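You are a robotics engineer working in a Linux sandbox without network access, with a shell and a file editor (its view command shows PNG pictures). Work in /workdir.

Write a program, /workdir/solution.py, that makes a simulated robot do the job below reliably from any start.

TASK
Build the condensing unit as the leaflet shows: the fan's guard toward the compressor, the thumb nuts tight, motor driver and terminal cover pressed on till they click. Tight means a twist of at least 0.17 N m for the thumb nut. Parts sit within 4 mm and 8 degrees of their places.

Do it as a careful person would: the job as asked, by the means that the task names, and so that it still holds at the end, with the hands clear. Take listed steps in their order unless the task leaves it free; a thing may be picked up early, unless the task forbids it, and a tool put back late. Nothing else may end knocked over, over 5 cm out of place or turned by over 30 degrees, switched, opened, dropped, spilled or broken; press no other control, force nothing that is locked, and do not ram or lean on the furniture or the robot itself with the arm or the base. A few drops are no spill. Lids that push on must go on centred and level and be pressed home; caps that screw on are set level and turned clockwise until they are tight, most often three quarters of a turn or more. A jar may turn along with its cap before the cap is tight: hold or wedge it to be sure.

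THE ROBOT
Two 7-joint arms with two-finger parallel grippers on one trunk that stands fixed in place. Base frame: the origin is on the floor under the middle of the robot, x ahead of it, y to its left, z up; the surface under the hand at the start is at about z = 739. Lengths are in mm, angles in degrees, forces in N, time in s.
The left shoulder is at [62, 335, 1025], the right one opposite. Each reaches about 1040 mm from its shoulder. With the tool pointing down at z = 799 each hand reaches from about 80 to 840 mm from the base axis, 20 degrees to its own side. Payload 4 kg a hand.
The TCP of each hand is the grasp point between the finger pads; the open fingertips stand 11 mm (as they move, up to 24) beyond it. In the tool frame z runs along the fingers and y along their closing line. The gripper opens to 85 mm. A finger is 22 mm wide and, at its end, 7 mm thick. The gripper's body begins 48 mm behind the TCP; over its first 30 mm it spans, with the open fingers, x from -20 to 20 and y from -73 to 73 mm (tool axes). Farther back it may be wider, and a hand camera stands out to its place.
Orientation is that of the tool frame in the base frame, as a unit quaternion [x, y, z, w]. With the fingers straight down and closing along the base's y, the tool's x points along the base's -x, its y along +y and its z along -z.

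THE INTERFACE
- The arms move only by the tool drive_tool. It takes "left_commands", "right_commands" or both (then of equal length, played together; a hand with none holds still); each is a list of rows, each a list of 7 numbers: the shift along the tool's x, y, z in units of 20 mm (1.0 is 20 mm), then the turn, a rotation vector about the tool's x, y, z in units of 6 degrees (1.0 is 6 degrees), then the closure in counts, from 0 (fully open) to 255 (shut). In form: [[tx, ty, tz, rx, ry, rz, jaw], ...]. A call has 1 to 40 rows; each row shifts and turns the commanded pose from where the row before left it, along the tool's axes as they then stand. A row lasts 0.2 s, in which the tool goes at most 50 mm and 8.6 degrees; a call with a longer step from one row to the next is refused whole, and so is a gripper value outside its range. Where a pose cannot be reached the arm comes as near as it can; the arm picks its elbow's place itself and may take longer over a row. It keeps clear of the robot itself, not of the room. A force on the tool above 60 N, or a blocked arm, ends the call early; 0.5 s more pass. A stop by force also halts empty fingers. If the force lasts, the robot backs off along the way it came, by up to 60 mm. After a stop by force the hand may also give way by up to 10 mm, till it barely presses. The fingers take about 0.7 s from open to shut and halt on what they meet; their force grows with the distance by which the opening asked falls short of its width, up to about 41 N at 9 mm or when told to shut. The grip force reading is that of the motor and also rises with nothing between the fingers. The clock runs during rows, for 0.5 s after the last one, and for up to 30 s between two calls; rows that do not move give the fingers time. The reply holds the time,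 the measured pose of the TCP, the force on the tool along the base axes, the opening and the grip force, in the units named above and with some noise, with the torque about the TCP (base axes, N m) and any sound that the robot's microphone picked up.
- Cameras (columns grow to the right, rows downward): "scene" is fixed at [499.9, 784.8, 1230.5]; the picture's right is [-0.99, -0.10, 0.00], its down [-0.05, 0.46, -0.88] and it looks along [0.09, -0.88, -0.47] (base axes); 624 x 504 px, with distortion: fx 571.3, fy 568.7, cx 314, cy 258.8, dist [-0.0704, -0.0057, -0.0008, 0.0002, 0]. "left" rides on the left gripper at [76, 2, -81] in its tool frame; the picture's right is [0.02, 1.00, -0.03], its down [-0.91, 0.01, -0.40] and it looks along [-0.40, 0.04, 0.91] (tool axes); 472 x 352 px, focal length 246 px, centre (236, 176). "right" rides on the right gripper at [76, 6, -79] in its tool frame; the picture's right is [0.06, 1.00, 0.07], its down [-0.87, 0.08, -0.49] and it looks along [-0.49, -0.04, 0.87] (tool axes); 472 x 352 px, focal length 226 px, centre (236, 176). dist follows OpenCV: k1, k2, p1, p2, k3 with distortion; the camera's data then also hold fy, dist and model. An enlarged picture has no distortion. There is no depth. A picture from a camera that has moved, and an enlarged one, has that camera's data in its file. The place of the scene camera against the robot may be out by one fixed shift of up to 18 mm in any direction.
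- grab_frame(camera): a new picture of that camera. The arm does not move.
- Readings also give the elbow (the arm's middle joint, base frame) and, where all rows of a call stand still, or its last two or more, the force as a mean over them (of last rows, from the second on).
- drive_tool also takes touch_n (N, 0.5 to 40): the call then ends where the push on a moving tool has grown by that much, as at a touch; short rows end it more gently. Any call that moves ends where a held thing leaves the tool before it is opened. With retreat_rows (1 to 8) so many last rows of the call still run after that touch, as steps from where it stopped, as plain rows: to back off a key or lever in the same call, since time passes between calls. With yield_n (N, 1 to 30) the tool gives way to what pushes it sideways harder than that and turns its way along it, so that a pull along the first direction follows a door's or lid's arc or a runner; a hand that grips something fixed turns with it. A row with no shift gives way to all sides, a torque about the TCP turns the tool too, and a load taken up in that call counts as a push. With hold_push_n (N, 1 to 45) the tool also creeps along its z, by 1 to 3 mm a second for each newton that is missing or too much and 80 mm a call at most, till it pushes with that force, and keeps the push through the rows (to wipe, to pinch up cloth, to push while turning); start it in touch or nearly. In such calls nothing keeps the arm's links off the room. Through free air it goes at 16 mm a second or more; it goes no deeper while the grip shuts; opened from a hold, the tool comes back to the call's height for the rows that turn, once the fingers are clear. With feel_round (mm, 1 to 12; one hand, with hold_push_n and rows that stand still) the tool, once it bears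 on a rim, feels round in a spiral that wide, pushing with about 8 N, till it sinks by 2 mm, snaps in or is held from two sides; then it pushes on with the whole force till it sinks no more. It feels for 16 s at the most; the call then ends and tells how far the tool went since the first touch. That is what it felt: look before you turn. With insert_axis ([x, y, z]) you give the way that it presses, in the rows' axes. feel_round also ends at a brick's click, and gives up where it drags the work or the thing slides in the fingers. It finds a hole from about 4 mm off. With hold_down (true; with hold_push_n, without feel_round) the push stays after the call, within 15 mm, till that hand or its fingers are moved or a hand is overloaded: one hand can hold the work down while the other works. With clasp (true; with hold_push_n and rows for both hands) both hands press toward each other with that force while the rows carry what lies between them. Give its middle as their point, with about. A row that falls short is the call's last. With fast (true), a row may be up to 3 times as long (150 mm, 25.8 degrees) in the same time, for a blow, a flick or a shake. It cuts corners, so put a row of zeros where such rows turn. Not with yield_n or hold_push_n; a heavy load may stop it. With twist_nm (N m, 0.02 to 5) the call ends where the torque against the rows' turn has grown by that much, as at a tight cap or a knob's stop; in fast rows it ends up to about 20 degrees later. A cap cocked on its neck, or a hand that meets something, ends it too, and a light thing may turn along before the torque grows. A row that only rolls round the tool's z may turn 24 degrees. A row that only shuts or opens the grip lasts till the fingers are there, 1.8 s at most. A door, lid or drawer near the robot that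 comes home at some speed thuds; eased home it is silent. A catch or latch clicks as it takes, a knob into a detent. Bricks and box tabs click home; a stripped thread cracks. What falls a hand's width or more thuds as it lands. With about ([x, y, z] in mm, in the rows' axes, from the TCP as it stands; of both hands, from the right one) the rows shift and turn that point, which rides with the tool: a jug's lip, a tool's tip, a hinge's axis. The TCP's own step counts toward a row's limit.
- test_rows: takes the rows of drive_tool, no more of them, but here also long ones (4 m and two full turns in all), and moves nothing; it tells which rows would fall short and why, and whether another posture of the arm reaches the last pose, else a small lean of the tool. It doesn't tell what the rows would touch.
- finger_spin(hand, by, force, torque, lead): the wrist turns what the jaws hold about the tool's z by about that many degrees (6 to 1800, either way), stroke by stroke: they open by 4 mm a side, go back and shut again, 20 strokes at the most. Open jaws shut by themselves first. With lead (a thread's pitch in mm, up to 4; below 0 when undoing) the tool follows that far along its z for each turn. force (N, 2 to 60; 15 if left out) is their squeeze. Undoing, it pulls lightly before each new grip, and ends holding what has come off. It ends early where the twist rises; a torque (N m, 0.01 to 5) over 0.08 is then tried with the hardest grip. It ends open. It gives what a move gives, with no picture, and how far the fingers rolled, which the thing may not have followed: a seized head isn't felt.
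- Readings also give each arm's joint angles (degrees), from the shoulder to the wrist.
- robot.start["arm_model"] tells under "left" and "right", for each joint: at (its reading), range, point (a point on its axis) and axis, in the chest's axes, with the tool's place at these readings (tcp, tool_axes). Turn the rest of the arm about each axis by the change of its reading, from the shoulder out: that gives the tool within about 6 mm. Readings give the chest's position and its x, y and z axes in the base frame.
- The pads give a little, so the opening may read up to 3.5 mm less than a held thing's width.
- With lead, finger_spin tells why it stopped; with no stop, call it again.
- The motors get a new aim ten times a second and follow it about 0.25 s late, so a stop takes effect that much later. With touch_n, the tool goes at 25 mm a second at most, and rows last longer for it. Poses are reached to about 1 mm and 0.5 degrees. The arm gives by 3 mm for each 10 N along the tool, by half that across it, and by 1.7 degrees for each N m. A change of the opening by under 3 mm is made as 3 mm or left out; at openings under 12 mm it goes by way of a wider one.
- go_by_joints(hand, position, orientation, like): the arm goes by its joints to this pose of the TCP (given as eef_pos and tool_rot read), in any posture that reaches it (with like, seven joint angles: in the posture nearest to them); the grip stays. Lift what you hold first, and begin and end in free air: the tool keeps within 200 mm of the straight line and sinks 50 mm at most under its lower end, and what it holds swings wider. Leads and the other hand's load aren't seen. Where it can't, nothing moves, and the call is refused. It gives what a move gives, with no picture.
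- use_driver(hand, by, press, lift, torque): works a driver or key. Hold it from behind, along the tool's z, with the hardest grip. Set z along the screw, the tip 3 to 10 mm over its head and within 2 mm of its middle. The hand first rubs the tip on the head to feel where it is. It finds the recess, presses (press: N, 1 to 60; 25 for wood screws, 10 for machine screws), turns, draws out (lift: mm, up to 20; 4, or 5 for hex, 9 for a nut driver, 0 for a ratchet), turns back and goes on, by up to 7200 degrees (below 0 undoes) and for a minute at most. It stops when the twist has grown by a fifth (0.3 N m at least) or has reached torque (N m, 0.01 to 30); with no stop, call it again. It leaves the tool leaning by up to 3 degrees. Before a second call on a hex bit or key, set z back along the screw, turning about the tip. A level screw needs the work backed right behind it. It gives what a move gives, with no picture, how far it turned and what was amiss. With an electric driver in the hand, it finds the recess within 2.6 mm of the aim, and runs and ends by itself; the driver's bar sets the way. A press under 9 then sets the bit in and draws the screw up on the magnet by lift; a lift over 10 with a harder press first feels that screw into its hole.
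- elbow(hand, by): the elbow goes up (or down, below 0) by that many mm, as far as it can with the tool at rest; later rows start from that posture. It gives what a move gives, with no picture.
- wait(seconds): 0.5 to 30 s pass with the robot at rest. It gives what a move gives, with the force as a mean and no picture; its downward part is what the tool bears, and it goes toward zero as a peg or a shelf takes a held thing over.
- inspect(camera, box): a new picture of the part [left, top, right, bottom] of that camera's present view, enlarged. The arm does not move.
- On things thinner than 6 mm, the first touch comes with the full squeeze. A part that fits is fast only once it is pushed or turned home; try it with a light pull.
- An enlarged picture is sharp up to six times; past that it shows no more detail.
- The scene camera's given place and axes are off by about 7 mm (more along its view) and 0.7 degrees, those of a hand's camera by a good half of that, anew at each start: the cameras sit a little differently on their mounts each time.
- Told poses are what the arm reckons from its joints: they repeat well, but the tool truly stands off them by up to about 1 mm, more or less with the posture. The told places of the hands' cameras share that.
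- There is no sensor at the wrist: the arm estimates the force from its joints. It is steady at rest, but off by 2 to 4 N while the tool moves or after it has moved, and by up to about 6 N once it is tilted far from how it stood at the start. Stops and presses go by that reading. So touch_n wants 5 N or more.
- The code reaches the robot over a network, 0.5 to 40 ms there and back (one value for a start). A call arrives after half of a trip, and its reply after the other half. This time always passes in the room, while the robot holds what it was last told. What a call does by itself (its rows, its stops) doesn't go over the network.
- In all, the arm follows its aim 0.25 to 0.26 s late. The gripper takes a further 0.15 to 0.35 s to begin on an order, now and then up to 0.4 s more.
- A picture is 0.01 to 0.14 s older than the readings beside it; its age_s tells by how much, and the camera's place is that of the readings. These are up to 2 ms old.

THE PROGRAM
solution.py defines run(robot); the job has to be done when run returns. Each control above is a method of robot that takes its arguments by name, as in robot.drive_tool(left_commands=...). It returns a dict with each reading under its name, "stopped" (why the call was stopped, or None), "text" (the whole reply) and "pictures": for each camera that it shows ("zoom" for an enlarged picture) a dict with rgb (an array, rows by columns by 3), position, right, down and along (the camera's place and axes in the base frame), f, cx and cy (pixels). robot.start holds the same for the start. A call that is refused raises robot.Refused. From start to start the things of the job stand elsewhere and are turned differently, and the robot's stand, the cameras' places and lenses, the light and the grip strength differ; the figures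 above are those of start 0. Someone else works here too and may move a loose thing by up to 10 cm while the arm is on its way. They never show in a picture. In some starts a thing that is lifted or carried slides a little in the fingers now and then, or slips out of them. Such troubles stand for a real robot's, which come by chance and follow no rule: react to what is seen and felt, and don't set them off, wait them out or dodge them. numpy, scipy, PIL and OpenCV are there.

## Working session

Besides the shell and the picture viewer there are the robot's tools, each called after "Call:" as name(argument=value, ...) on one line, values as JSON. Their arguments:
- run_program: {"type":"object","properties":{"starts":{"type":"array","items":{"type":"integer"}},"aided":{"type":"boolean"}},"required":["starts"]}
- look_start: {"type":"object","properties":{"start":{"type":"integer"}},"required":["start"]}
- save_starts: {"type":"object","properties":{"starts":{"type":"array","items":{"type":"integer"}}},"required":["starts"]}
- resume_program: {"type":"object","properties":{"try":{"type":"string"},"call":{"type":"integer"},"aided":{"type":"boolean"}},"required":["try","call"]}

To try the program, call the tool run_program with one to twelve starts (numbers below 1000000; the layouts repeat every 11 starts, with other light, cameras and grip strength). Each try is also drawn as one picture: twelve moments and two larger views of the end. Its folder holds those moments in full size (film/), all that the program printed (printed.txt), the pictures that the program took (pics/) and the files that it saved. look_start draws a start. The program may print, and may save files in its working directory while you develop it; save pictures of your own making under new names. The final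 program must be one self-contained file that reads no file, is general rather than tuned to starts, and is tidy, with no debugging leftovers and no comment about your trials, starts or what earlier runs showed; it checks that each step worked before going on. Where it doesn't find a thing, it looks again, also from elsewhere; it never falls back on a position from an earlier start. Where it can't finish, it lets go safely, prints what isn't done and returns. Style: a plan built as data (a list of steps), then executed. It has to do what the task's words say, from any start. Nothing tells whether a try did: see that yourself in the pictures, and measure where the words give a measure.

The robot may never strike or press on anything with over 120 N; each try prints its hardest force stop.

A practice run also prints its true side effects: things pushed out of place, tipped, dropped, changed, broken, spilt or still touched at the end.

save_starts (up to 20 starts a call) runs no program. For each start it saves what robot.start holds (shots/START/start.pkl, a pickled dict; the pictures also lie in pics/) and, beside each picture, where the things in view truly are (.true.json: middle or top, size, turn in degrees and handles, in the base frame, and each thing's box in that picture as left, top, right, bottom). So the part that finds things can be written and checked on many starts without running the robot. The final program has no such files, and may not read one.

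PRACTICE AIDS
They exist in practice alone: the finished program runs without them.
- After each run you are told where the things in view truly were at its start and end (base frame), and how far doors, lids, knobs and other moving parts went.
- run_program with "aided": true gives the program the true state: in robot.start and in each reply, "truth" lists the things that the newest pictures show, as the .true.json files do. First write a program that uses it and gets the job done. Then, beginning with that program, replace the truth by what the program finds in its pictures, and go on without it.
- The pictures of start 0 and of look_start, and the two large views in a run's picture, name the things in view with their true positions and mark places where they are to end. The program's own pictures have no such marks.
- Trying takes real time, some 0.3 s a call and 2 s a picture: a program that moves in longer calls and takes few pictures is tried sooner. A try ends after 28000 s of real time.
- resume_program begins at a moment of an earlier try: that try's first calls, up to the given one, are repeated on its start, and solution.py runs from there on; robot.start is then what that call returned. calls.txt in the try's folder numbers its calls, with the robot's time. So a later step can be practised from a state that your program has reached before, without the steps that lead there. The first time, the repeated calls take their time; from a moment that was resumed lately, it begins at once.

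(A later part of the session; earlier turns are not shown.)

```bash
cd /workdir && cat src/70_skills.py src/80_plan.py; cat dev/build.sh dev/lib.py dev/seed.py dev/plan_test.py
```

```text
# ---------------------------------------------------------------- taking and seating

def seat_frame(bench, kind, seat):
    """The frame that brings a part's pegs to the seat's points, as its hosts were last seen."""
    points = np.array([carry(bench.first(host).frame, point) for host, point in seat])
    pegs = np.array(kind.pegs, float)
    here, there = ((p - p.mean(0)) @ (1, 1j, 0) for p in (pegs, points))
    yaw = np.degrees(np.angle(np.vdot(here, there)))
    return sized(pose(points.mean(0), yaw), bench.scale) @ pose(-pegs.mean(0))


def close_on(bench, arm, tool, kind):
    """Goes down round a thing and shuts the fingers on it."""
    width = kind.width * bench.scale
    arm.opening = min(width + 16, WIDE)
    arm.move(raised(tool, 25), rest=2)
    if any(arm.move(tool, touch_n=8) or norm(arm.tool[:3, 3] - tool[:3, 3]) < 2 for _ in range(2)):
        arm.set_opening(width - kind.squeeze)
        dev("gripped", arm.gap - width, arm.reply[arm.name + "_finger_force"], untwist(inv(tool) @ arm.tool), arm.force)  # DEV
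        if abs(arm.gap - width) < 4.5 and arm.grips:
            return
    withdraw(arm)
    raise Trouble(f"the fingers did not get hold of the {kind.name}")


def withdraw(arm):
    """Lets go and draws the hand back to where it sees what it held."""
    arm.load = None
    arm.set_opening(max(arm.opening, arm.gap + 10))
    arm.move(raised(arm.tool, 25), lookout(arm.tool, 25), pace=15, rest=2)


def pick(bench, thing, grip):
    arm = grip.arm
    arm.opening = WIDE
    dev("grip", thing.kind.name, grip.note)  # DEV
    bench.travel(arm, lookout(rigid(thing.frame) @ grip.take, 20))
    if not bench.sight(arm, thing):
        raise Trouble(f"the {thing.kind.name} is not where it was")
    close_on(bench, arm, rigid(thing.frame) @ grip.take, thing.kind)
    arm.take(thing)
    arm.source = thing.frame
    arm.move(raised(arm.tool, 25), pace=10, rest=2)
    for _ in range(5 if thing.kind.weight else 0):
        if thing.at[2] < arm.source[2, 3] + 20 and not arm.reply["stopped"]:    # too heavy this far out
            dev("heavy", thing.at[2] - arm.source[2, 3])  # DEV
            arm.move(pose(25 * unit((arm.shoulder - thing.at) * (1, 1, 0))) @ arm.tool, pace=10, rest=2)
    if not bench.sight_load(arm):
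        raise Trouble(f"the {thing.kind.name} did not come up with the hand")


def put(bench, grip, place, entry, hosts=()):
    """Carries the load to the frame that place() gives once the hosts are seen, lowers it by touch and lets go."""
    arm, thing = grip.arm, grip.arm.load

    def goal(rise=0.0):
        return raised(place() @ grip.turn @ inv(arm.hold), rise)

    bench.travel(arm, lookout(goal(), entry + 8))
    for aside in ((0, 0), (0, 0), (1.2, 0), (-1.2, 0), (0, 1.2), (0, -1.2)):
        if not bench.sight_load(arm):
            raise Trouble(f"the {thing.kind.name} slipped in the fingers")
        for host in hosts:
            if not bench.sight(arm, bench.first(host)):
                raise Trouble(f"the {host.name} is not where it was")
        aim = pose((*aside, 0)) @ goal()
        arm.move(raised(aim, entry + 8), pace=20)
        arm.move(raised(aim, entry + 3), raised(aim, -2), pace=4, touch_n=7)
        dev("  down", arm.reply["stopped"], arm.tool[:3, 3] - aim[:3, 3], arm.force)  # DEV
        if arm.tool[2, 3] - aim[2, 3] > 1.5:
            arm.move(raised(aim, -3), pace=4, touch_n=10)
            dev("  down", arm.reply["stopped"], arm.tool[:3, 3] - aim[:3, 3], arm.force)  # DEV
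        if arm.tool[2, 3] - aim[2, 3] < min(entry / 2, 3):
            thing.frame = place()
            return withdraw(arm)
        arm.move(goal(entry + 8), lookout(goal(), entry + 8), pace=15, rest=2)
    raise Trouble(f"the {thing.kind.name} does not go into its seat")


def set_aside(bench, thing, suits):
    """Moves a part to a free spot near the pan, in a frame that suits."""
    home = thing.frame
    for spot, yaw in itertools.product(bench.free_spots(thing)[:60], (0, -45, 45, 90) if thing.kind.period else [0]):
        thing.frame = frame = pose(spot - home[:3, 3]) @ turned(home, yaw)
        good = suits(thing)
        thing.frame = home
        grip = good and choose_grip(bench, thing, frame, 6)
        if grip:
            pick(bench, thing, grip)
            return put(bench, grip, lambda: frame, 6)
    raise Trouble(f"there is no free spot for the {thing.kind.name}")


def install(bench, kind, seat, entry):
    """Takes a part of this kind and sets it on its seat, which it enters by `entry` mm."""
    def place():
        return seat_frame(bench, kind, seat)

    def grip_for(part):
        return choose_grip(bench, part, place(), entry)

    loose = [thing for thing in bench.all(kind) if not thing.built]
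    if not loose:
        raise Trouble(f"no {kind.name} was found")
    thing = min(loose, key=lambda thing: norm(thing.at - place()[:3, 3]))
    if not grip_for(thing):
        set_aside(bench, thing, grip_for)
    grip = grip_for(thing)
    pick(bench, thing, grip)
    grip.arm.clicked = False
    put(bench, grip, place, entry * bench.scale, dict(seat))
    thing.clicked = grip.arm.clicked
    if not bench.sight(grip.arm, thing) or norm(thing.at - place()[:3, 3]) > 3:
        raise Trouble(f"the {kind.name} is not in its seat")
    thing.built = True


def press_home(bench, kind):
    """Presses on a seated part with the shut fingertips until it clicks."""
    thing = bench.first(kind)
    grip = choose_grip(bench, thing, thing.frame, 25)
    if not grip:
        raise Trouble(f"the {kind.name} is out of reach")
    arm = grip.arm
    bench.travel(arm, lookout(rigid(thing.frame) @ grip.take, 25))
    if not bench.sight(arm, thing):
        raise Trouble(f"the {kind.name} is not where it was")
    arm.set_opening(0)
    tips = carry(arm.tool, pads_mesh(0).quads.reshape(-1, 3))
    tip = tips[tips[:, 2] < tips[:, 2].min() + 0.5].mean(0)
    touch = pose(carry(thing.frame, kind.mesh.high * UP) - tip) @ arm.tool
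    arm.move(raised(touch, 12), raised(touch, 4), pace=15)
    arm.clicked = thing.clicked
    for preload, force in ((0, 25), (0, 40), (6, 40)):
        if preload:
            arm.move(raised(touch, -preload), pace=3)
        arm.move(raised(touch, -50), pace=3, touch_n=force)
        dev("  press", force, arm.clicked, arm.reply["stopped"], arm.tool[:3, 3] - touch[:3, 3], arm.force)  # DEV
        arm.move(raised(touch, 4), pace=5)
        if arm.clicked:
            break
    arm.move(raised(touch, 25), pace=15)
    if not arm.clicked:
        raise Trouble(f"the {kind.name} did not click")


# ---------------------------------------------------------------- the thumb nuts

CUP = Kind("pan's cup", PAN.mesh, 0, width=47.6, grip=24, depth=15)


def best_stroke(bench, pan, foot, spare=0.0):
    """The longest roll round a stud, with the camera away from the compressor: (angle, arm, first bearing)."""
    frame = pan @ COMPRESSOR_SEAT @ foot
    bearings = heading(frame[:, 0]) + np.arange(-30, 31)
    best = 0.0, None, 0.0
    for arm in sorted(bench.arms, key=lambda arm: norm(arm.shoulder - frame[:3, 3])):
        at = frame[:3, 3] + 35 * UP + spare * unit((frame[:3, 3] - arm.shoulder) * (1, 1, 0))
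        able = bearings[np.isfinite(arm.strain([pointing(at, bearing) for bearing in bearings]))]
        for run in np.split(able, np.flatnonzero(np.diff(able) > 1.5) + 1):
            if len(run) - 1 > best[0]:
                best = len(run) - 1, arm, run[-1]
    return best


def swept(thing, way, margin):
    """Whether the pan comes near a thing in any of these frames."""
    return any((np.abs(carry(inv(frame), thing.points[::4])[:, :2]) < PAN.mesh.high[:2] + margin).all(1).any()
               for frame in way)


def plan_slide(bench, pan):
    """The frames of the shortest slide that brings the studs within reach, and the parts that stand in its way."""
    moves = [(x, y, yaw) for x in range(-200, 101, 15) for y in range(-195, 196, 15) for yaw in (0, -10, 10, -20, 20)]
    loose = [thing for thing in bench.things if thing is not pan and not thing.built]
    best = np.inf, None, []
    for x, y, yaw in sorted(moves, key=lambda move: norm(np.multiply(move, (1, 1, 4)))):
        cost = norm((x, y, 4 * yaw))
        way = [pose((t * x, t * y, 0)) @ turned(pan.frame, t * yaw) for t in np.linspace(0.2, 1, 5)]
        if cost < best[0] and all(best_stroke(bench, way[-1], foot, 20)[0] > 45 for foot in FEET):
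            hit = [thing for thing in loose if swept(thing, way, 8)]
            cost += sum(100 if thing.kind in (*SMALL, DRIVER, FAN) else np.inf for thing in hit)
            if cost < best[0]:
                best = cost, way, hit
                note = x, y, yaw, [thing.kind.name for thing in hit]  # DEV
    if best[1] is None:
        raise Trouble("there is no room to draw the pan within reach")
    dev("draw near", note)  # DEV
    return best[1:]


def draw_near(bench):
    """Slides the pan over the bench, if that is needed for a hand to stand upright over each stud."""
    pan = bench.first(PAN)
    for _ in range(4):
        if all(best_stroke(bench, pan.frame, foot, 3)[0] > 35 for foot in FEET):
            return
        way, hit = plan_slide(bench, pan)
        for thing in hit:
            set_aside(bench, thing, lambda moved: not swept(moved, way, 30))
        drag(bench, way[-1])
    raise Trouble("the base pan does not come within reach")


def drag(bench, frame):
    """Takes the pan by the receiver's cup and slides it to the frame."""
    pan = bench.first(PAN)
    options = []
    for arm, bearing, tilt in itertools.product(bench.arms, range(0, 360, 15), TILTS[:6]):
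        take = grip_on(CUP, bench.scale, bearing, tilt)
        tools = np.array([rigid(end @ RING) @ take for end in (pan.frame, frame)])
        options.append((tilt / 8 + arm.strain([tools, raised(tools, 25)]).max(), arm, take, tools[0]))
    points = bench.around(carry(pan.frame @ RING, (0, 0, 32)))
    for cost, arm, take, tool in sorted(options, key=lambda option: option[0]):
        if np.isfinite(cost) and hand_clearance(tool, CUP.width + 20, points) > 8:
            arm.opening = WIDE
            bench.travel(arm, lookout(tool, 25))
            if not bench.sight(arm, pan):
                raise Trouble("the base pan is not where it was")
            close_on(bench, arm, rigid(pan.frame @ RING) @ take, CUP)
            hold = inv(arm.tool) @ pan.frame
            arm.move(frame @ inv(hold), pace=6)
            moved = arm.tool @ hold
            bench.shift(pan, sized(pose((*moved[:2, 3], bench.level), heading(moved[:, 0])), bench.scale))
            withdraw(arm)
            if not bench.sight(bench.overlook(pan.at), pan, 30, 25):
                raise Trouble("the base pan did not follow the hand")
            return
    raise Trouble("the base pan is out of reach")


def read_height(bench, arm, nut):
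    """Measures how far down its stud a nut has gone."""
    views, others = [arm.look(nut.corners, 4)], bench.solids(nut)
    frames = [fit(NUT.mesh, raised(nut.frame, rise), views, others, (0, 0.7, 2, 0, 0, 0, 0), (1, 0.5, 0.3),
                  pose(nut.at, heading(arm.tool[:, 0]))) for rise in (1, -1)]
    share, frame = best_of(NUT.mesh, frames, views, others)
    snap("turn", views, [(NUT.mesh, frame)], others, nut.frame)  # DEV
    if share < PROOF:
        raise Trouble("the thumb nut is not seen on its stud")
    nut.frame = frame
    return nut.at[2]


def tighten(bench, foot):
    """Turns a nut down stroke by stroke, until the twist stops the hand twice or the fingers only slip round it."""
    draw_near(bench)
    pan = bench.first(PAN)
    stud = carry(pan.frame @ COMPRESSOR_SEAT @ foot, (0, 0, 4))
    nut = min(bench.all(NUT), key=lambda thing: norm(thing.at - stud))
    angle, arm, bearing = best_stroke(bench, pan.frame, foot)
    width, third = NUT.width * bench.scale, np.r_[0, 0, 0, 0, 0, angle / 3]
    arm.opening = width - 9
    stroke = [arm.row(), *[arm.row(third)] * 3]
    arm.opening = width + 8
    stroke += [arm.row(), *[arm.row(-third)] * 3]
    take = grip_on(NUT, bench.scale, bearing, 0)
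    bench.travel(arm, pose(nut.at + 30 * UP) @ take)
    if not bench.sight(arm, nut):
        raise Trouble("the thumb nut is not on its stud")
    heights, stops, window = [], 0, int(np.ceil(120 / angle)) + 1
    while len(heights) < 30 and arm.move(pose(nut.at) @ take, pace=10, rest=2):
        heights.append(read_height(bench, arm, nut) - stud[2])
        stalled = len(heights) > window and heights[-1 - window] - heights[-1] < 0.8
        dev("  tighten", arm.name, angle, heights[-1], stops, stalled)  # DEV
        if heights[-1] < 2.5 and (stops >= 2 or stalled):
            arm.move(raised(arm.tool, 30), pace=15)
            return
        if not arm.drive(stroke * 5, twist_nm=0.5):
            stops += "torque" in arm.reply["stopped"] and heights[-1] < 3
            arm.rest()
    raise Trouble("the thumb nut does not come tight")


# ---------------------------------------------------------------- the plan

def on(host, *points):
    """Points of a seat, in the frame of the part that bears them."""
    return [(host, point) for point in points]


PLAN = [
    ("find the base pan and the parts", prepare),
    *[(f"set mount {k + 1}", install, MOUNT, on(PAN, (*stud, 12)), 31) for k, stud in enumerate(STUDS)],
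    ("bring the studs within reach", draw_near),
    ("set the compressor", install, COMPRESSOR, on(PAN, *[(*stud, 28) for stud in STUDS]), 15),
    *[(f"set thumb nut {k + 1}", install, NUT, on(PAN, (*stud, 39.5)), 4) for k, stud in enumerate(STUDS)],
    *[(f"tighten thumb nut {k + 1}", tighten, foot) for k, foot in enumerate(FEET)],
    ("set the motor driver", install, DRIVER, on(PAN, (77, -76, 12), (147, -76, 12)), 8),
    ("press the motor driver home", press_home, DRIVER),
    ("set the terminal cover", install, COVER, on(COMPRESSOR, (11, -6, 83)), 9),
    ("press the terminal cover home", press_home, COVER),
    ("set the fan", install, FAN, on(PAN, (-75, -26, 12), (-75, 66, 12)), 18),
    ("set the receiver", install, RECEIVER, on(PAN, (-22, -68, 12)), 20),
    ("set the condenser", install, CONDENSER, on(PAN, (-109, -40, 12), (-109, 80, 12)), 20),
    ("set the liquid pipe", install, LIQUID_PIPE, on(CONDENSER, (0, -60, 120)) + on(RECEIVER, (0, 0, 120)), 10),
    ("set the discharge pipe", install, DISCHARGE_PIPE, on(CONDENSER, (0, 60, 120)) + on(COMPRESSOR, (-16, 8, 104)), 10),
]
ATTEMPTS = 5


def free_hands(bench):
    """Sets down what a hand still holds, where it was taken, and forgets what a hand has lost."""
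    for arm in bench.arms:
        thing = arm.load
        if thing:
            arm.rest()
            with suppress(Trouble):
                if arm.grips:
                    put(bench, Grip(0, arm, np.eye(4), np.eye(4)), lambda: arm.source, 10)
        if arm.load:
            if arm.grips:
                arm.move(raised(arm.tool, bench.level - thing.points[:, 2].min()), pace=5, touch_n=8)
            withdraw(arm)
            bench.things.remove(thing)


def carry_out(bench, action, arguments):
    """Does a step; after a trouble it frees the hands, looks round and tries again."""
    for attempt in range(ATTEMPTS):
        try:
            return action(bench, *arguments)
        except Trouble as trouble:
            print("   !", COUNT[1], trouble); dev("TROUBLE", trouble)  # DEV
            place = max(bench.arms, key=lambda arm: norm(arm.tool - arm.home)).tool[:3, 3]
            free_hands(bench)
            if attempt + 1 == ATTEMPTS or (attempt and "was found" in str(trouble)):
                raise
            take_stock(bench, place)


def run(robot):
    robot = Spy(robot)  # DEV
    bench = Bench(robot)
    todo = list(PLAN)
    todo = resume(bench, todo)  # DEV
    while todo:
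        name, action, *arguments = todo[0]
        checkpoint(bench, todo)  # DEV
        try:
            carry_out(bench, action, arguments)
        except (Trouble, robot.Refused) as trouble:
            print(f"FAILED {name}: {trouble}")
        todo.pop(0)
    for arm in bench.arms:
        bench.park(arm)
    print("The condensing unit is built.")
#!/bin/bash
# build.sh [final] [extra file]
cd /workdir
if [ "$1" = final ]; then cat src/*.py | grep -v '# DEV$' > solution.py; else cat src/*.py $1 > solution.py; fi
python3 -m py_compile solution.py && wc -l solution.py
import pickle, json, inspect, sys, glob, os, time
for f in sorted(glob.glob('/workdir/src/*.py')): exec(compile(open(f).read(),f,'exec'))
np.set_printoptions(precision=2,suppress=True,linewidth=200)
def sheet(ims,cols=3):
    ims=list(ims)
    while len(ims)%cols: ims.append(ims[0]*0)
    return np.vstack([np.hstack(ims[i:i+cols]) for i in range(0,len(ims),cols)])
def overlay(v,items,others=(),text='',gain=1):
    im=np.clip(255*(v.rgb[:,:,::-1]/255)**(1/gain),0,255).astype(np.uint8).copy()
    for mesh,T in items:
        loc,n,rim=v.trace(mesh,T,others,3)
        for p,r in zip(v.project(carry(T,loc)),rim):
            im[int(round(p[1])),int(round(p[0]))]=(255,0,255) if r else (0,200,0)
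    cv2.putText(im,text,(5,15),0,0.5,(0,0,255),1)
    return im
def shift2d(v,mesh,T,others,mm):
    loc,n,rim=v.trace(mesh,T,others)
    P=carry(T,loc); px=v.project(P); k=v.f/v.depth(P).mean()
    b=np.round(np.arctan2(n[:,1],n[:,0])/(np.pi/8)).astype(int)%8
    c=np.zeros(2)
    for R,st in [(mm*k,3),(4,1)]:
        M=v.edge_map(st+1)
        g=np.arange(-R,R+.1,st); G=np.stack(np.meshgrid(g,g),-1).reshape(-1,2)+c
        q=np.clip(np.round(px[None]+G[:,None]).astype(int),0,v.size-1)
        sc=(M[b[None],q[...,1],q[...,0]]*np.where(rim,1,.5)).mean(1); c=G[sc.argmax()]
    return c
def T_of(p,q):
    T=pose(p); T[:3,:3]=Rotation.from_quat(q).as_matrix(); return T
def rectify(v,T,ua,va,ur,vr,k,st=10,off=(0,0,0),gain=1.):
    U,W=np.meshgrid(np.arange(ur[0],ur[1],1/k),np.arange(vr[0],vr[1],np.sign(vr[1]-vr[0])/k))
    P=np.zeros(U.shape+(3,))+off; P[...,ua]=U; P[...,va]=W
    im=cv2.remap(v.rgb,v.project(carry(T,P)).astype(np.float32),None,cv2.INTER_CUBIC)
    im=(255*(np.clip(im[:,:,::-1],0,255)/255)**(1/gain)).astype(np.uint8).copy()
    for a in range(-400,400,st):
        for b in range(-400,400,st):
            x,y=int(round((a-ur[0])*k)),int(round((b-vr[0])*k*np.sign(vr[1]-vr[0])))
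            cv2.circle(im,(x,y),1,(0,255,255) if a and b else (0,0,255),-1)
        if a%(2*st)==0:
            cv2.putText(im,str(a),(int((a-ur[0])*k)-8,10),0,.35,(255,0,0)); cv2.putText(im,str(a),(0,int((a-vr[0])*k*np.sign(vr[1]-vr[0]))+3),0,.35,(255,0,0))
    return im
def unpack(d,gap=85,pads=True,C=np.eye(4)):
    v=View.__new__(View); v.frame=d['frame']@C; v.f=d['f']; v.centre=d['centre']; v.rgb=cv2.imdecode(d['png'],1).astype(np.float32); v.size=np.array(v.rgb.shape[1::-1]); v.maps={}
    v.covers=[(fingers_mesh(gap,pads),d['tool'])]; return v
exec(open('/workdir/dev/seed.py').read().split('def save')[0])
class FakeRobot:
    def __init__(s,n): s.start=pickle.load(open(f'/workdir/shots/{n%11}/start.pkl','rb'))
    def grab_frame(s,camera): return s.start
def load_survey(n,run='018'):
    D=pickle.load(open(f'/workdir/runs/{run}_start{n}/survey.pkl','rb'))
    b=Bench(FakeRobot(n)); seed(b,D['truth'])
    cf=f'/workdir/dev/cal_{run}_{n}.pkl'
    if not os.path.exists(cf):
        for a in b.arms:
            a.mount,a.gap=D['mount'][a.name]; a.calibrate([unpack(d,pads=False) for d in D['pads'][a.name]])
        pickle.dump({a.name:a.correction for a in b.arms},open(cf,'wb'))
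    C=pickle.load(open(cf,'rb'))
    return b,[unpack(d,C=C[a]) for a,d in D['wide']],[(k,T,unpack(d,C=C[a])) for a,k,T,d in D['zoom']]
def load_snap(f):
    D=pickle.load(open(f,'rb')); G=globals()
    return G[D['items'][0][0]],D['items'][0][1],D['seed'],[unpack(d,d['gap']) for d in D['views']],[(G[n].mesh,T) for n,T in D['others']],D['views'][0]['tool'],D['views'][0]['gap']
def snaps_of(pat):
    for p in sorted(glob.glob(pat)): yield p.split('/')[-3]+' '+os.path.basename(p)[:-4], load_snap(os.path.dirname(p)+'/'+os.path.basename(p)[:3]+'.pkl')

NAMES = {"compressor mount": MOUNT, "small compressor": COMPRESSOR, "guarded fan": FAN, "finned condenser": CONDENSER, "small receiver": RECEIVER, "discharge pipe": DISCHARGE_PIPE, "liquid pipe": LIQUID_PIPE, "thumb nut": NUT, "terminal cover": COVER, "motor driver": DRIVER, "base pan": PAN, "parts board": BOARD}
def seed(bench, truths):
    seen = {(t['name'], tuple(t['centre'])): t for tr in truths for t in tr if t['name'] in NAMES}.values()
    pan = next(t for t in seen if t['name'] == 'base pan')
    bench.scale = pan['size'][0] / 320; bench.level = pan['foot_top_z'][0]
    for t in seen:
        k = NAMES[t['name']]
        T = sized(pose((*t['centre'][:2], t['foot_top_z'][0]), t['yaw']), bench.scale)
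        if k is COMPRESSOR: T = T @ pose((-15.5, 0, 0))
        bench.things.append(Thing(k, T))
def save(bench, name):
    pickle.dump((bench.level, bench.scale, [(t.kind.name, t.frame, t.built) for t in bench.things], [(a.correction, a.opening, a.load and bench.things.index(a.load), a.hold) for a in bench.arms]), open(f'state_{COUNT[1]}_{name}.pkl', 'wb'))
def restore(bench, data):
    bench.level, bench.scale, things, arms = data
    kinds = {k.name: k for k in NAMES.values()}
    bench.things = [Thing(kinds[n], f, b) for n, f, b in things]
    for a, (c, o, l, h) in zip(bench.arms, arms):
        a.correction, a.opening, a.load, a.hold = c, o, None if l is None else bench.things[l], h
def pick(bench, thing, grip, squeeze=12):
    arm, width = grip.arm, thing.kind.width * bench.scale
    arm.opening = WIDE
    bench.travel(arm, lookout(rigid(thing.frame) @ grip.take, 20))
    assert bench.sight(arm, thing)
    tool = rigid(thing.frame) @ grip.take
    arm.opening = min(width + 16, WIDE)
    arm.move(raised(tool, 25), rest=2)
    ok = arm.move(tool, touch_n=8)
    dev('at grip', ok, untwist(inv(tool) @ arm.tool), arm.force)
    arm.set_opening(width - squeeze)
    dev('gripped', arm.gap, width, arm.reply[arm.name + '_finger_force'], untwist(inv(tool) @ arm.tool), arm.force)
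    arm.take(thing)
    arm.move(raised(arm.tool, 25), pace=10, rest=2)
    dev('lifted', arm.gap, arm.force)
    bench.sight_load(arm)
def hover(bench, thing, grip, host, seat, entry):
    arm = grip.arm
    def goal(): return host.frame @ seat @ grip.turn @ inv(arm.hold)
    bench.travel(arm, lookout(goal(), entry + 8))
    assert bench.sight_load(arm)
    assert bench.sight(arm, host)
    arm.move(raised(goal(), entry + 8), pace=20)
    for k in range(3):
        want = raised(goal(), entry + 6 - 1.5 * k)
        arm.move(want, rest=1)
        miss = carry(thing.frame, thing.kind.pegs) - carry(want @ arm.hold, thing.kind.pegs)
        dev('  miss', miss.ravel())
        if np.abs(miss[:, :2]).max() < 0.35: break
    return goal()
def place(bench, thing, grip, host, seat, entry):
    arm = grip.arm
    goal = hover(bench, thing, grip, host, seat, entry)
    for k in range(3):
        ok = arm.move(raised(goal, -2), touch_n=7, pace=4)
        dev('  down', ok, arm.tool[:3, 3] - goal[:3, 3], arm.force)
        if arm.tool[2, 3] - goal[2, 3] < 1.5: break
    else: raise Trouble('stuck')
    return goal
def release(bench, arm):
    thing, arm.load = arm.load, None
    thing.built = True
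    arm.set_opening(arm.gap + 10)
    arm.move(raised(arm.tool, 25), lookout(arm.tool, 25), pace=15, rest=2)
    bench.sight(arm, thing)
exec(open('dev/lib.py').read())
def drag(bench,frame): bench.shift(bench.first(PAN),frame)
def set_aside(*a): pass
out=[]
def dev(*a): out.append(a[-1])
for n in range(11):
    b,wide,zoom=load_survey(n); t0=time.time(); out=[]
    for name,action,*args in PLAN[1:]:
        if action is install:
            kind,seat,entry=args; frame=seat_frame(b,kind,seat)
            t=min([t for t in b.all(kind) if not t.built],key=lambda t:norm(t.at-frame[:3,3]))
            o=choose_grip(b,t,frame,entry); o=o and o.note; t.frame=frame; t.built=True
            out.append(kind.name.split()[-1][:4]+':'+(f'{o[0][0]}{o[1]}'+(f'/{o[2]}' if o[2] else '')+f'({o[4]+o[5]:.0f})' if o else 'NONE'))
        elif action is draw_near: t1=time.time(); draw_near(b); out.append(round(time.time()-t1,1))
        elif action is tighten: a=best_stroke(b,b.first(PAN).frame,args[0]); out.append(f'{a[1].name[0]}{a[0]}')
    print(n,*out,round(time.time()-t0))
```

View /workdir/start0/pics/000_scene.png

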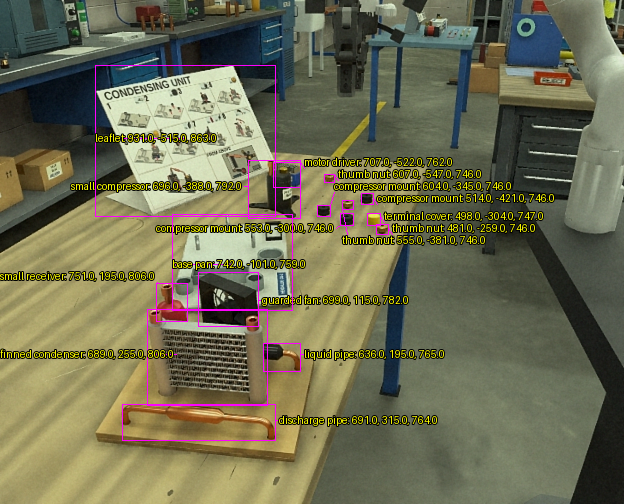

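```bash
cd /workdir && ls runs | tail -30; cat runs/021_start12/dev.txt | cut -c1-200 | head -150
```

```text
018_start3
018_start4
018_start5
018_start6
018_start7
018_start8
018_start9
019_start0
019_start1
019_start10
019_start2
019_start3
019_start4
019_start5
019_start6
019_start7
019_start8
019_start9
020_start7
021_start11
021_start12
021_start13
021_start14
021_start15
021_start16
021_start17
021_start18
021_start19
021_start20
021_start21
[2] == find the base pan and the parts 1
[16] calibration left 0.96 [-3.83 -1.52  6.08  0.14  0.15 -0.4 ]
[29] calibration right 0.87 [ -3.09   1.25 -10.22   0.09  -0.07  -0.2 ]
[32] pan 0.77 [764.74 165.83 739.  ] 0.99
[36] gauge left [-0.16  0.06  0.  ] [765.33 164.82 735.31] 99.96
[42] gauge right [ 0.08  0.09 -0.  ] [766.22 165.36 736.67] 99.89
[45] confirm compressor [871.71 -94.34 735.99] -61.74 0.82
[47] confirm motor driver [ 928.77 -251.63  735.99] 12.87 0.92
[50] confirm receiver [673.55 447.33 741.98] -0.23 0.94
[51] confirm fan [652.79 342.15 735.99] 102.14 0.97
[55] guard [0.   0.64]
[57] confirm condenser [606.18 510.57 741.98] 88.94 0.9
[58] board 0.94
[59] confirm liquid pipe [550.18 445.53 741.98] -1.02 0.96
[60] confirm discharge pipe [607.27 574.29 741.98] -1.1 0.93
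[63] confirm mount [ 610.83 -158.79  735.99] 0.28 0.93
[64] confirm mount [698.53 -68.76 735.99] -0.18 0.87
[66] confirm mount [ 750.16 -161.87  735.99] 0.05 0.94
[67] confirm terminal cover [ 697.22 -214.43  735.99] -0.11 0.87
[69] confirm thumb nut [556.86  -6.07 735.99] 0.17 0.81
[71] confirm thumb nut [ 685.43 -131.    735.99] -0.25 0.82
[72] confirm thumb nut [ 627.74 -246.62  735.99] 0.0 0.85
[72] == set mount 1 149
[72] grip mount ('left', 18, 0, 0, 0.0, 0.0)
[75] sight mount [699.02 -68.47 735.99] 0.42 moved [0.48 0.29 0.6 ] support 0.97
[78] gripped -0.08 16.9 [ 0.07 -0.52 -0.74 -0.03  0.23 -0.24] [-0.3  1.7  0. ]
[80] in hand mount [-0.31 -0.86  0.23  0.4  -0.71  0.78] support 0.89
[82] in hand mount [0.2  0.26 0.24 0.11 0.24 0.71] support 0.88
[83] sight base pan [766.13 164.71 735.99] -126.94 moved [ 0.09  0.52 -0.04] support 0.86
[85]   down stopped in row 8 (left hand): the force on the tool changed by as much as was asked; the commanded pose now lies on the row's line, as far along as the tool got [-0.29  0.61 16.66] [-0.1 -
[86]   down None [ 0.11  0.11 -0.64] [0.  1.9 4.4]
[89] sight mount [795.09  83.93 747.98] -0.71 moved [-0.07 -0.18 -0.71] support 0.98
[89] == set mount 2 182
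[89] grip mount ('right', 12, 0, 0, 0.0, 0.0)
[92] sight mount [ 750.44 -161.64  735.99] 0.2 moved [0.27 0.24 0.14] support 0.97
[95] gripped -0.48 16.8 [ 0.32 -0.52 -0.06 -0.03 -0.42 -0.06] [-1.4 -1.6  0.4]
[97] in hand mount [ 0.05 -0.42  0.21  0.15 -0.64  0.43] support 0.89
[99] in hand mount [-0.43  0.05  0.16  0.23  0.24  0.48] support 0.95
[100] sight base pan [765.99 165.1  735.99] -126.95 moved [-0.23 -0.35 -0.01] support 0.78
[102]   down None [-0.02 -0.16 -0.41] [-2.9  0.3  2.1]
[105] sight mount [696.04  42.48 747.98] -1.19 moved [-0.23 -0.   -1.19] support 0.96
[105] == set mount 3 212
[105] grip mount ('left', 6, 0, 0, 0.5, 0.0)
[108] sight mount [ 611.15 -158.87  735.99] 1.13 moved [ 0.32 -0.08  0.85] support 0.98
[111] gripped 0.32 20.6 [-0.23 -0.34 -0.67 -0.12 -0.15  0.11] [-1.5  0.8  1.4]
[113] in hand mount [ 0.51 -1.01  0.21  0.73  0.23  0.45] support 0.74
[115] in hand mount [-0.39  0.3   0.21  0.5   0.22  0.19] support 0.86
[116] sight base pan [765.89 165.15 735.99] -127.04 moved [ 0.02 -0.12 -0.09] support 0.85
[118]   down None [ 0.29  0.43 -0.2 ] [-3.3  1.   3.7]
[121] sight mount [708.93 148.89 747.98] -0.64 moved [-0.19 -0.26 -0.64] support 0.97
[121] == bring the studs within reach 244
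[121] draw near (-65, 0, -10, [])
[123] sight base pan [766.63 165.91 735.99] -126.95 moved [-1.05  0.14  0.09] support 0.82
[126] gripped 0.73 43.8 [-0.01  0.22  0.49 -0.02 -0.34  0.05] [-2.  -0.1  0.6]
[131] sight base pan [724.59 172.47 735.99] -123.39 moved [-17.49   8.97  13.  ] support 0.79
[131] draw near (-35, -15, -10, [])
[133] sight base pan [725.93 173.15 735.99] -123.44 moved [-1.31  0.75 -0.05] support 0.85
[136] gripped 0.73 43.0 [ 0.04 -0.27  0.59 -0.12 -0.23  0.11] [-1.5  1.6  0.5]
[141] sight base pan [707.26 167.84 735.99] -122.07 moved [-13.32   5.76  10.44] support 0.8
[141] draw near (-20, -45, -20, [])
[143] sight base pan [708.87 168.42 735.99] -122.12 moved [-1.35  1.06 -0.05] support 0.81
[146] gripped 0.73 43.9 [ 0.19 -0.24 -0.41  0.23 -0.    0.17] [-2.2  0.3  1.6]
[151] sight base pan [709.52 141.83 735.99] -120.22 moved [-24.09   5.07  21.51] support 0.8
[151] draw near (-20, 0, -20, [])
[153] sight base pan [711.06 142.78 735.99] -120.31 moved [-1.6   0.84 -0.09] support 0.78
[156] gripped 0.73 44.3 [-0.09 -0.34  0.09  0.11 -0.   -0.2 ] [-0.7  1.5  0.8]
[161] sight base pan [708.57 145.66 735.99] -121.48 moved [-22.84   2.71  19.11] support 0.77
[161] TROUBLE the base pan does not come within reach
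[167] draw near (-20, 15, -10, [])
[169] sight base pan [709.9  146.44 735.99] -121.55 moved [-1.36  0.72 -0.07] support 0.81
[172] gripped 0.73 44.0 [-0.6  -0.25  0.49 -0.01 -0.46 -0.17] [-2.6 -0.2  0.9]
[177] sight base pan [697.13 158.57 735.99] -124.52 moved [-7.6   1.89  7.13] support 0.78
[177] == set the compressor 385
[177] grip compressor ('right', 48, 0, 105, 6.9, 1.0)
[180] sight compressor [871.79 -94.78 735.99] -61.66 moved [ 0.42 -0.14  0.08] support 0.81
[183] gripped -0.36 43.5 [ 0.32 -0.16  0.01  0.05 -0.12 -0.05] [-0.8  1.   1.5]
[185] in hand compressor [-0.47  0.02 -0.   -0.17  0.07  0.01] support 0.8
[188] in hand compressor [ 0.12 -0.21  0.04  0.2   0.16  0.1 ] support 0.84
[189] sight base pan [697.58 159.73 735.99] -124.38 moved [-1.21 -0.29  0.15] support 0.78
[191]   down None [-0.35  0.16 -0.3 ] [-3.8  0.  -0.8]
[194] sight compressor [668.27  85.83 763.97] -124.57 moved [-0.4  -0.45 -0.2 ] support 0.7
[194] == set thumb nut 1 425
[194] grip thumb nut ('left', 0, 0, 0, 0.0, 4.7)
[197] sight thumb nut [557.43  -5.87 735.99] 0.15 moved [ 0.58  0.19 -0.01] support 0.89
[200] gripped 0.72 43.4 [-0.36  0.24  0.49 -0.39 -0.13 -0.19] [-0.3  0.3  1.7]
[202] in hand thumb nut [ 0.32  0.3   0.09  0.08  0.56 -0.24] support 0.83
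[204] in hand thumb nut [-0.04 -0.21  0.12  0.07  0.44 -0.31] support 0.91
[205] sight base pan [698.6  158.02 735.99] -124.48 moved [ 0.84  1.81 -0.11] support 0.7
[207]   down stopped in row 5 (left hand): the force on the tool changed by as much as was asked; the commanded pose now lies on the row's line, as far along as the tool got [ 1.31  0.77 -0.09] [0.1 2
[210] sight thumb nut [731.69  79.18 775.46] -0.6 moved [ 0.62  0.44 -0.6 ] support 0.87
[210] == set thumb nut 2 460
[210] grip thumb nut ('right', 12, 0, 0, 0.0, 0.0)
[211] short [ 1.8 -2.8  3.7]
[214] sight thumb nut [ 685.83 -130.52  735.99] -0.14 moved [0.4  0.48 0.11] support 0.85
[217] gripped 0.32 43.3 [-0.1   0.24  0.11  0.08 -0.07 -0.15] [-2.4  0.7 -1.1]
[219] in hand thumb nut [ 0.8   0.09  0.02 -0.12  0.79 -0.37] support 0.87
[221] in hand thumb nut [-0.02  0.04  0.01 -0.16  0.34 -0.21] support 0.88
[222] sight base pan [698.   158.98 735.99] -124.47 moved [-0.45 -1.03  0.01] support 0.8
[224]   down None [ 0.57 -0.11  0.18] [2.2 0.1 1.5]
[227] sight thumb nut [633.91  33.3  775.46] -0.32 moved [ 0.26 -0.16 -0.32] support 0.85
[227] == set thumb nut 3 492
[227] grip thumb nut ('left', 18, 0, 0, 1.0, 0.2)
[230] sight thumb nut [ 627.84 -246.74  735.99] 0.44 moved [ 0.1  -0.12  0.43] support 0.88
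[233] gripped -0.08 44.0 [ 0.23 -0.12 -0.85  0.26 -0.07 -0.01] [-0.2  0.2  0.6]
[235] in hand thumb nut [ 0.16 -0.22  0.07  0.15  0.78  0.37] support 0.89
[237] in hand thumb nut [-0.17 -0.14  0.05  0.09 -0.82  0.16] support 0.88
[238] sight base pan [697.53 158.79 735.99] -124.58 moved [ 0.42 -0.28 -0.11] support 0.81
[240]   down stopped in row 5 (left hand): the force on the tool changed by as much as was asked; the commanded pose now lies on the row's line, as far along as the tool got [ 0.53 -0.26  0.22] [0.  0
[243] sight thumb nut [641.73 140.21 775.46] -0.65 moved [ 0.21 -0.16 -0.65] support 0.83
[243] == set the motor driver 526
[243] grip motor driver ('right', 30, 0, 0, 1.4, 4.8)
[246] sight motor driver [ 928.97 -251.55  735.99] 12.98 moved [0.21 0.03 0.11] support 0.96
[249] gripped 0.02 43.6 [-0.26 -0.27  0.25  0.09 -0.01 -0.44] [-1.6 -0.2  1. ]
[251] in hand motor driver [ 0.04  0.12 -0.18  0.12  0.04 -0.4 ] support 0.94
[253] in hand motor driver [-0.1  -0.52 -0.03 -0.02 -0.02 -0.01] support 0.96
[254] sight base pan [697.43 158.94 735.99] -124.42 moved [-0.06 -0.17  0.17] support 0.79
[256]   down None [0.35 0.47 1.35] [-1.2 -2.   5. ]
[259] sight motor driver [571.84 109.84 747.98] -124.59 moved [-0.43  0.09 -0.17] support 0.91
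[259] == press the motor driver home 558
[261] sight motor driver [572.04 109.71 747.98] -124.32 moved [-0.    0.24  0.27] support 0.89
[264]   press 25 True stopped in row 9 (right hand): the force on the tool changed by as much as was asked; the commanded pose now lies on the row's line, as far along as the tool got [ 0.72  0.21 -0.
[266] == set the terminal cover 572
[266] grip terminal cover ('right', 12, 0, 0, 0.0, 2.5)
[268] sight terminal cover [ 697.25 -214.09  735.99] -0.57 moved [ 0.03  0.35 -0.46] support 0.93
[271] gripped -0.08 43.8 [ 0.01 -0.49 -0.53 -0.12  0.02 -0.15] [-1.5 -0.6  1.7]
[273] in hand terminal cover [ 0.27 -0.49 -0.05  0.09 -0.2   0.28] support 0.9
[275] in hand terminal cover [ 0.15  0.36 -0.02 -0.02 -0.26  0.16] support 0.91
[276] sight compressor [668.34  85.38 763.97] -124.47 moved [-0.43  0.04  0.14] support 0.76
[278]   down stopped in row 6 (right hand): the force on the tool changed by as much as was asked; the commanded pose now lies on the row's line, as far along as the tool got [0.15 0.29 1.67] [-0.6 -0
[279]   down None [ 0.25 -0.01  1.47] [ 0.1 -0.3  5.1]
[282] sight terminal cover [656.93  79.79 846.91] -0.68 moved [-0.25  0.08 -0.68] support 0.92
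[282] == press the terminal cover home 599
[285] sight terminal cover [656.87  79.86 846.91] -0.19 moved [-0.06  0.07  0.49] support 0.96
[288]   press 25 False stopped in row 9 (left hand): the force on the tool changed by as much as was asked; the commanded pose now lies on the row's line, as far along as the tool got [ 1.08 -0.12 -0.
[290]   press 40 True stopped in row 13 (left hand): the force on the tool changed by as much as was asked; the commanded pose now lies on the row's line, as far along as the tool got [ 0.18  0.58 -1.
[292] == set the fan 631
[292] grip fan ('left', 6, 0, 90, 0.0, 0.1)
[294] sight fan [650.97 343.55 735.99] -77.02 moved [-1.75 -1.48  0.83] support 0.94
[297] gripped 0.22 44.1 [ 0.62  0.13 -0.09 -0.18 -0.25 -0.14] [-1.1  0.7  3.1]
[299] in hand fan [ 0.15  0.38  0.13 -0.03 -0.04 -0.03] support 0.85
[301] in hand fan [-0.13 -0.03  0.19  0.13  0.11 -0.04] support 0.95
[302] sight base pan [697.9  158.79 735.99] -124.48 moved [-0.15  0.47 -0.06] support 0.86
[304]   down None [-0.23  0.26 -0.31] [-1.6 -1.3  3.6]
[307] sight fan [756.89 209.02 747.98] -124.23 moved [0.14 0.2  0.25] support 0.92
[307] == set the receiver 654
[307] grip receiver ('left', 0, 0, 0, 0.3, 0.0)
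[309] sight receiver [674.13 447.63 741.98] 1.4 moved [0.58 0.3  1.64] support 0.97
[312] gripped -1.07 42.4 [ 0.43 -0.09 -1.02  0.   -0.    0.09] [-2.2  0.9  1.9]
[314] in hand receiver [ 0.2  -0.63  0.12 -0.08 -0.91 -0.33] support 0.97
[316] in hand receiver [-0.24  0.02  0.15 -0.06  0.14 -0.48] support 0.95
```

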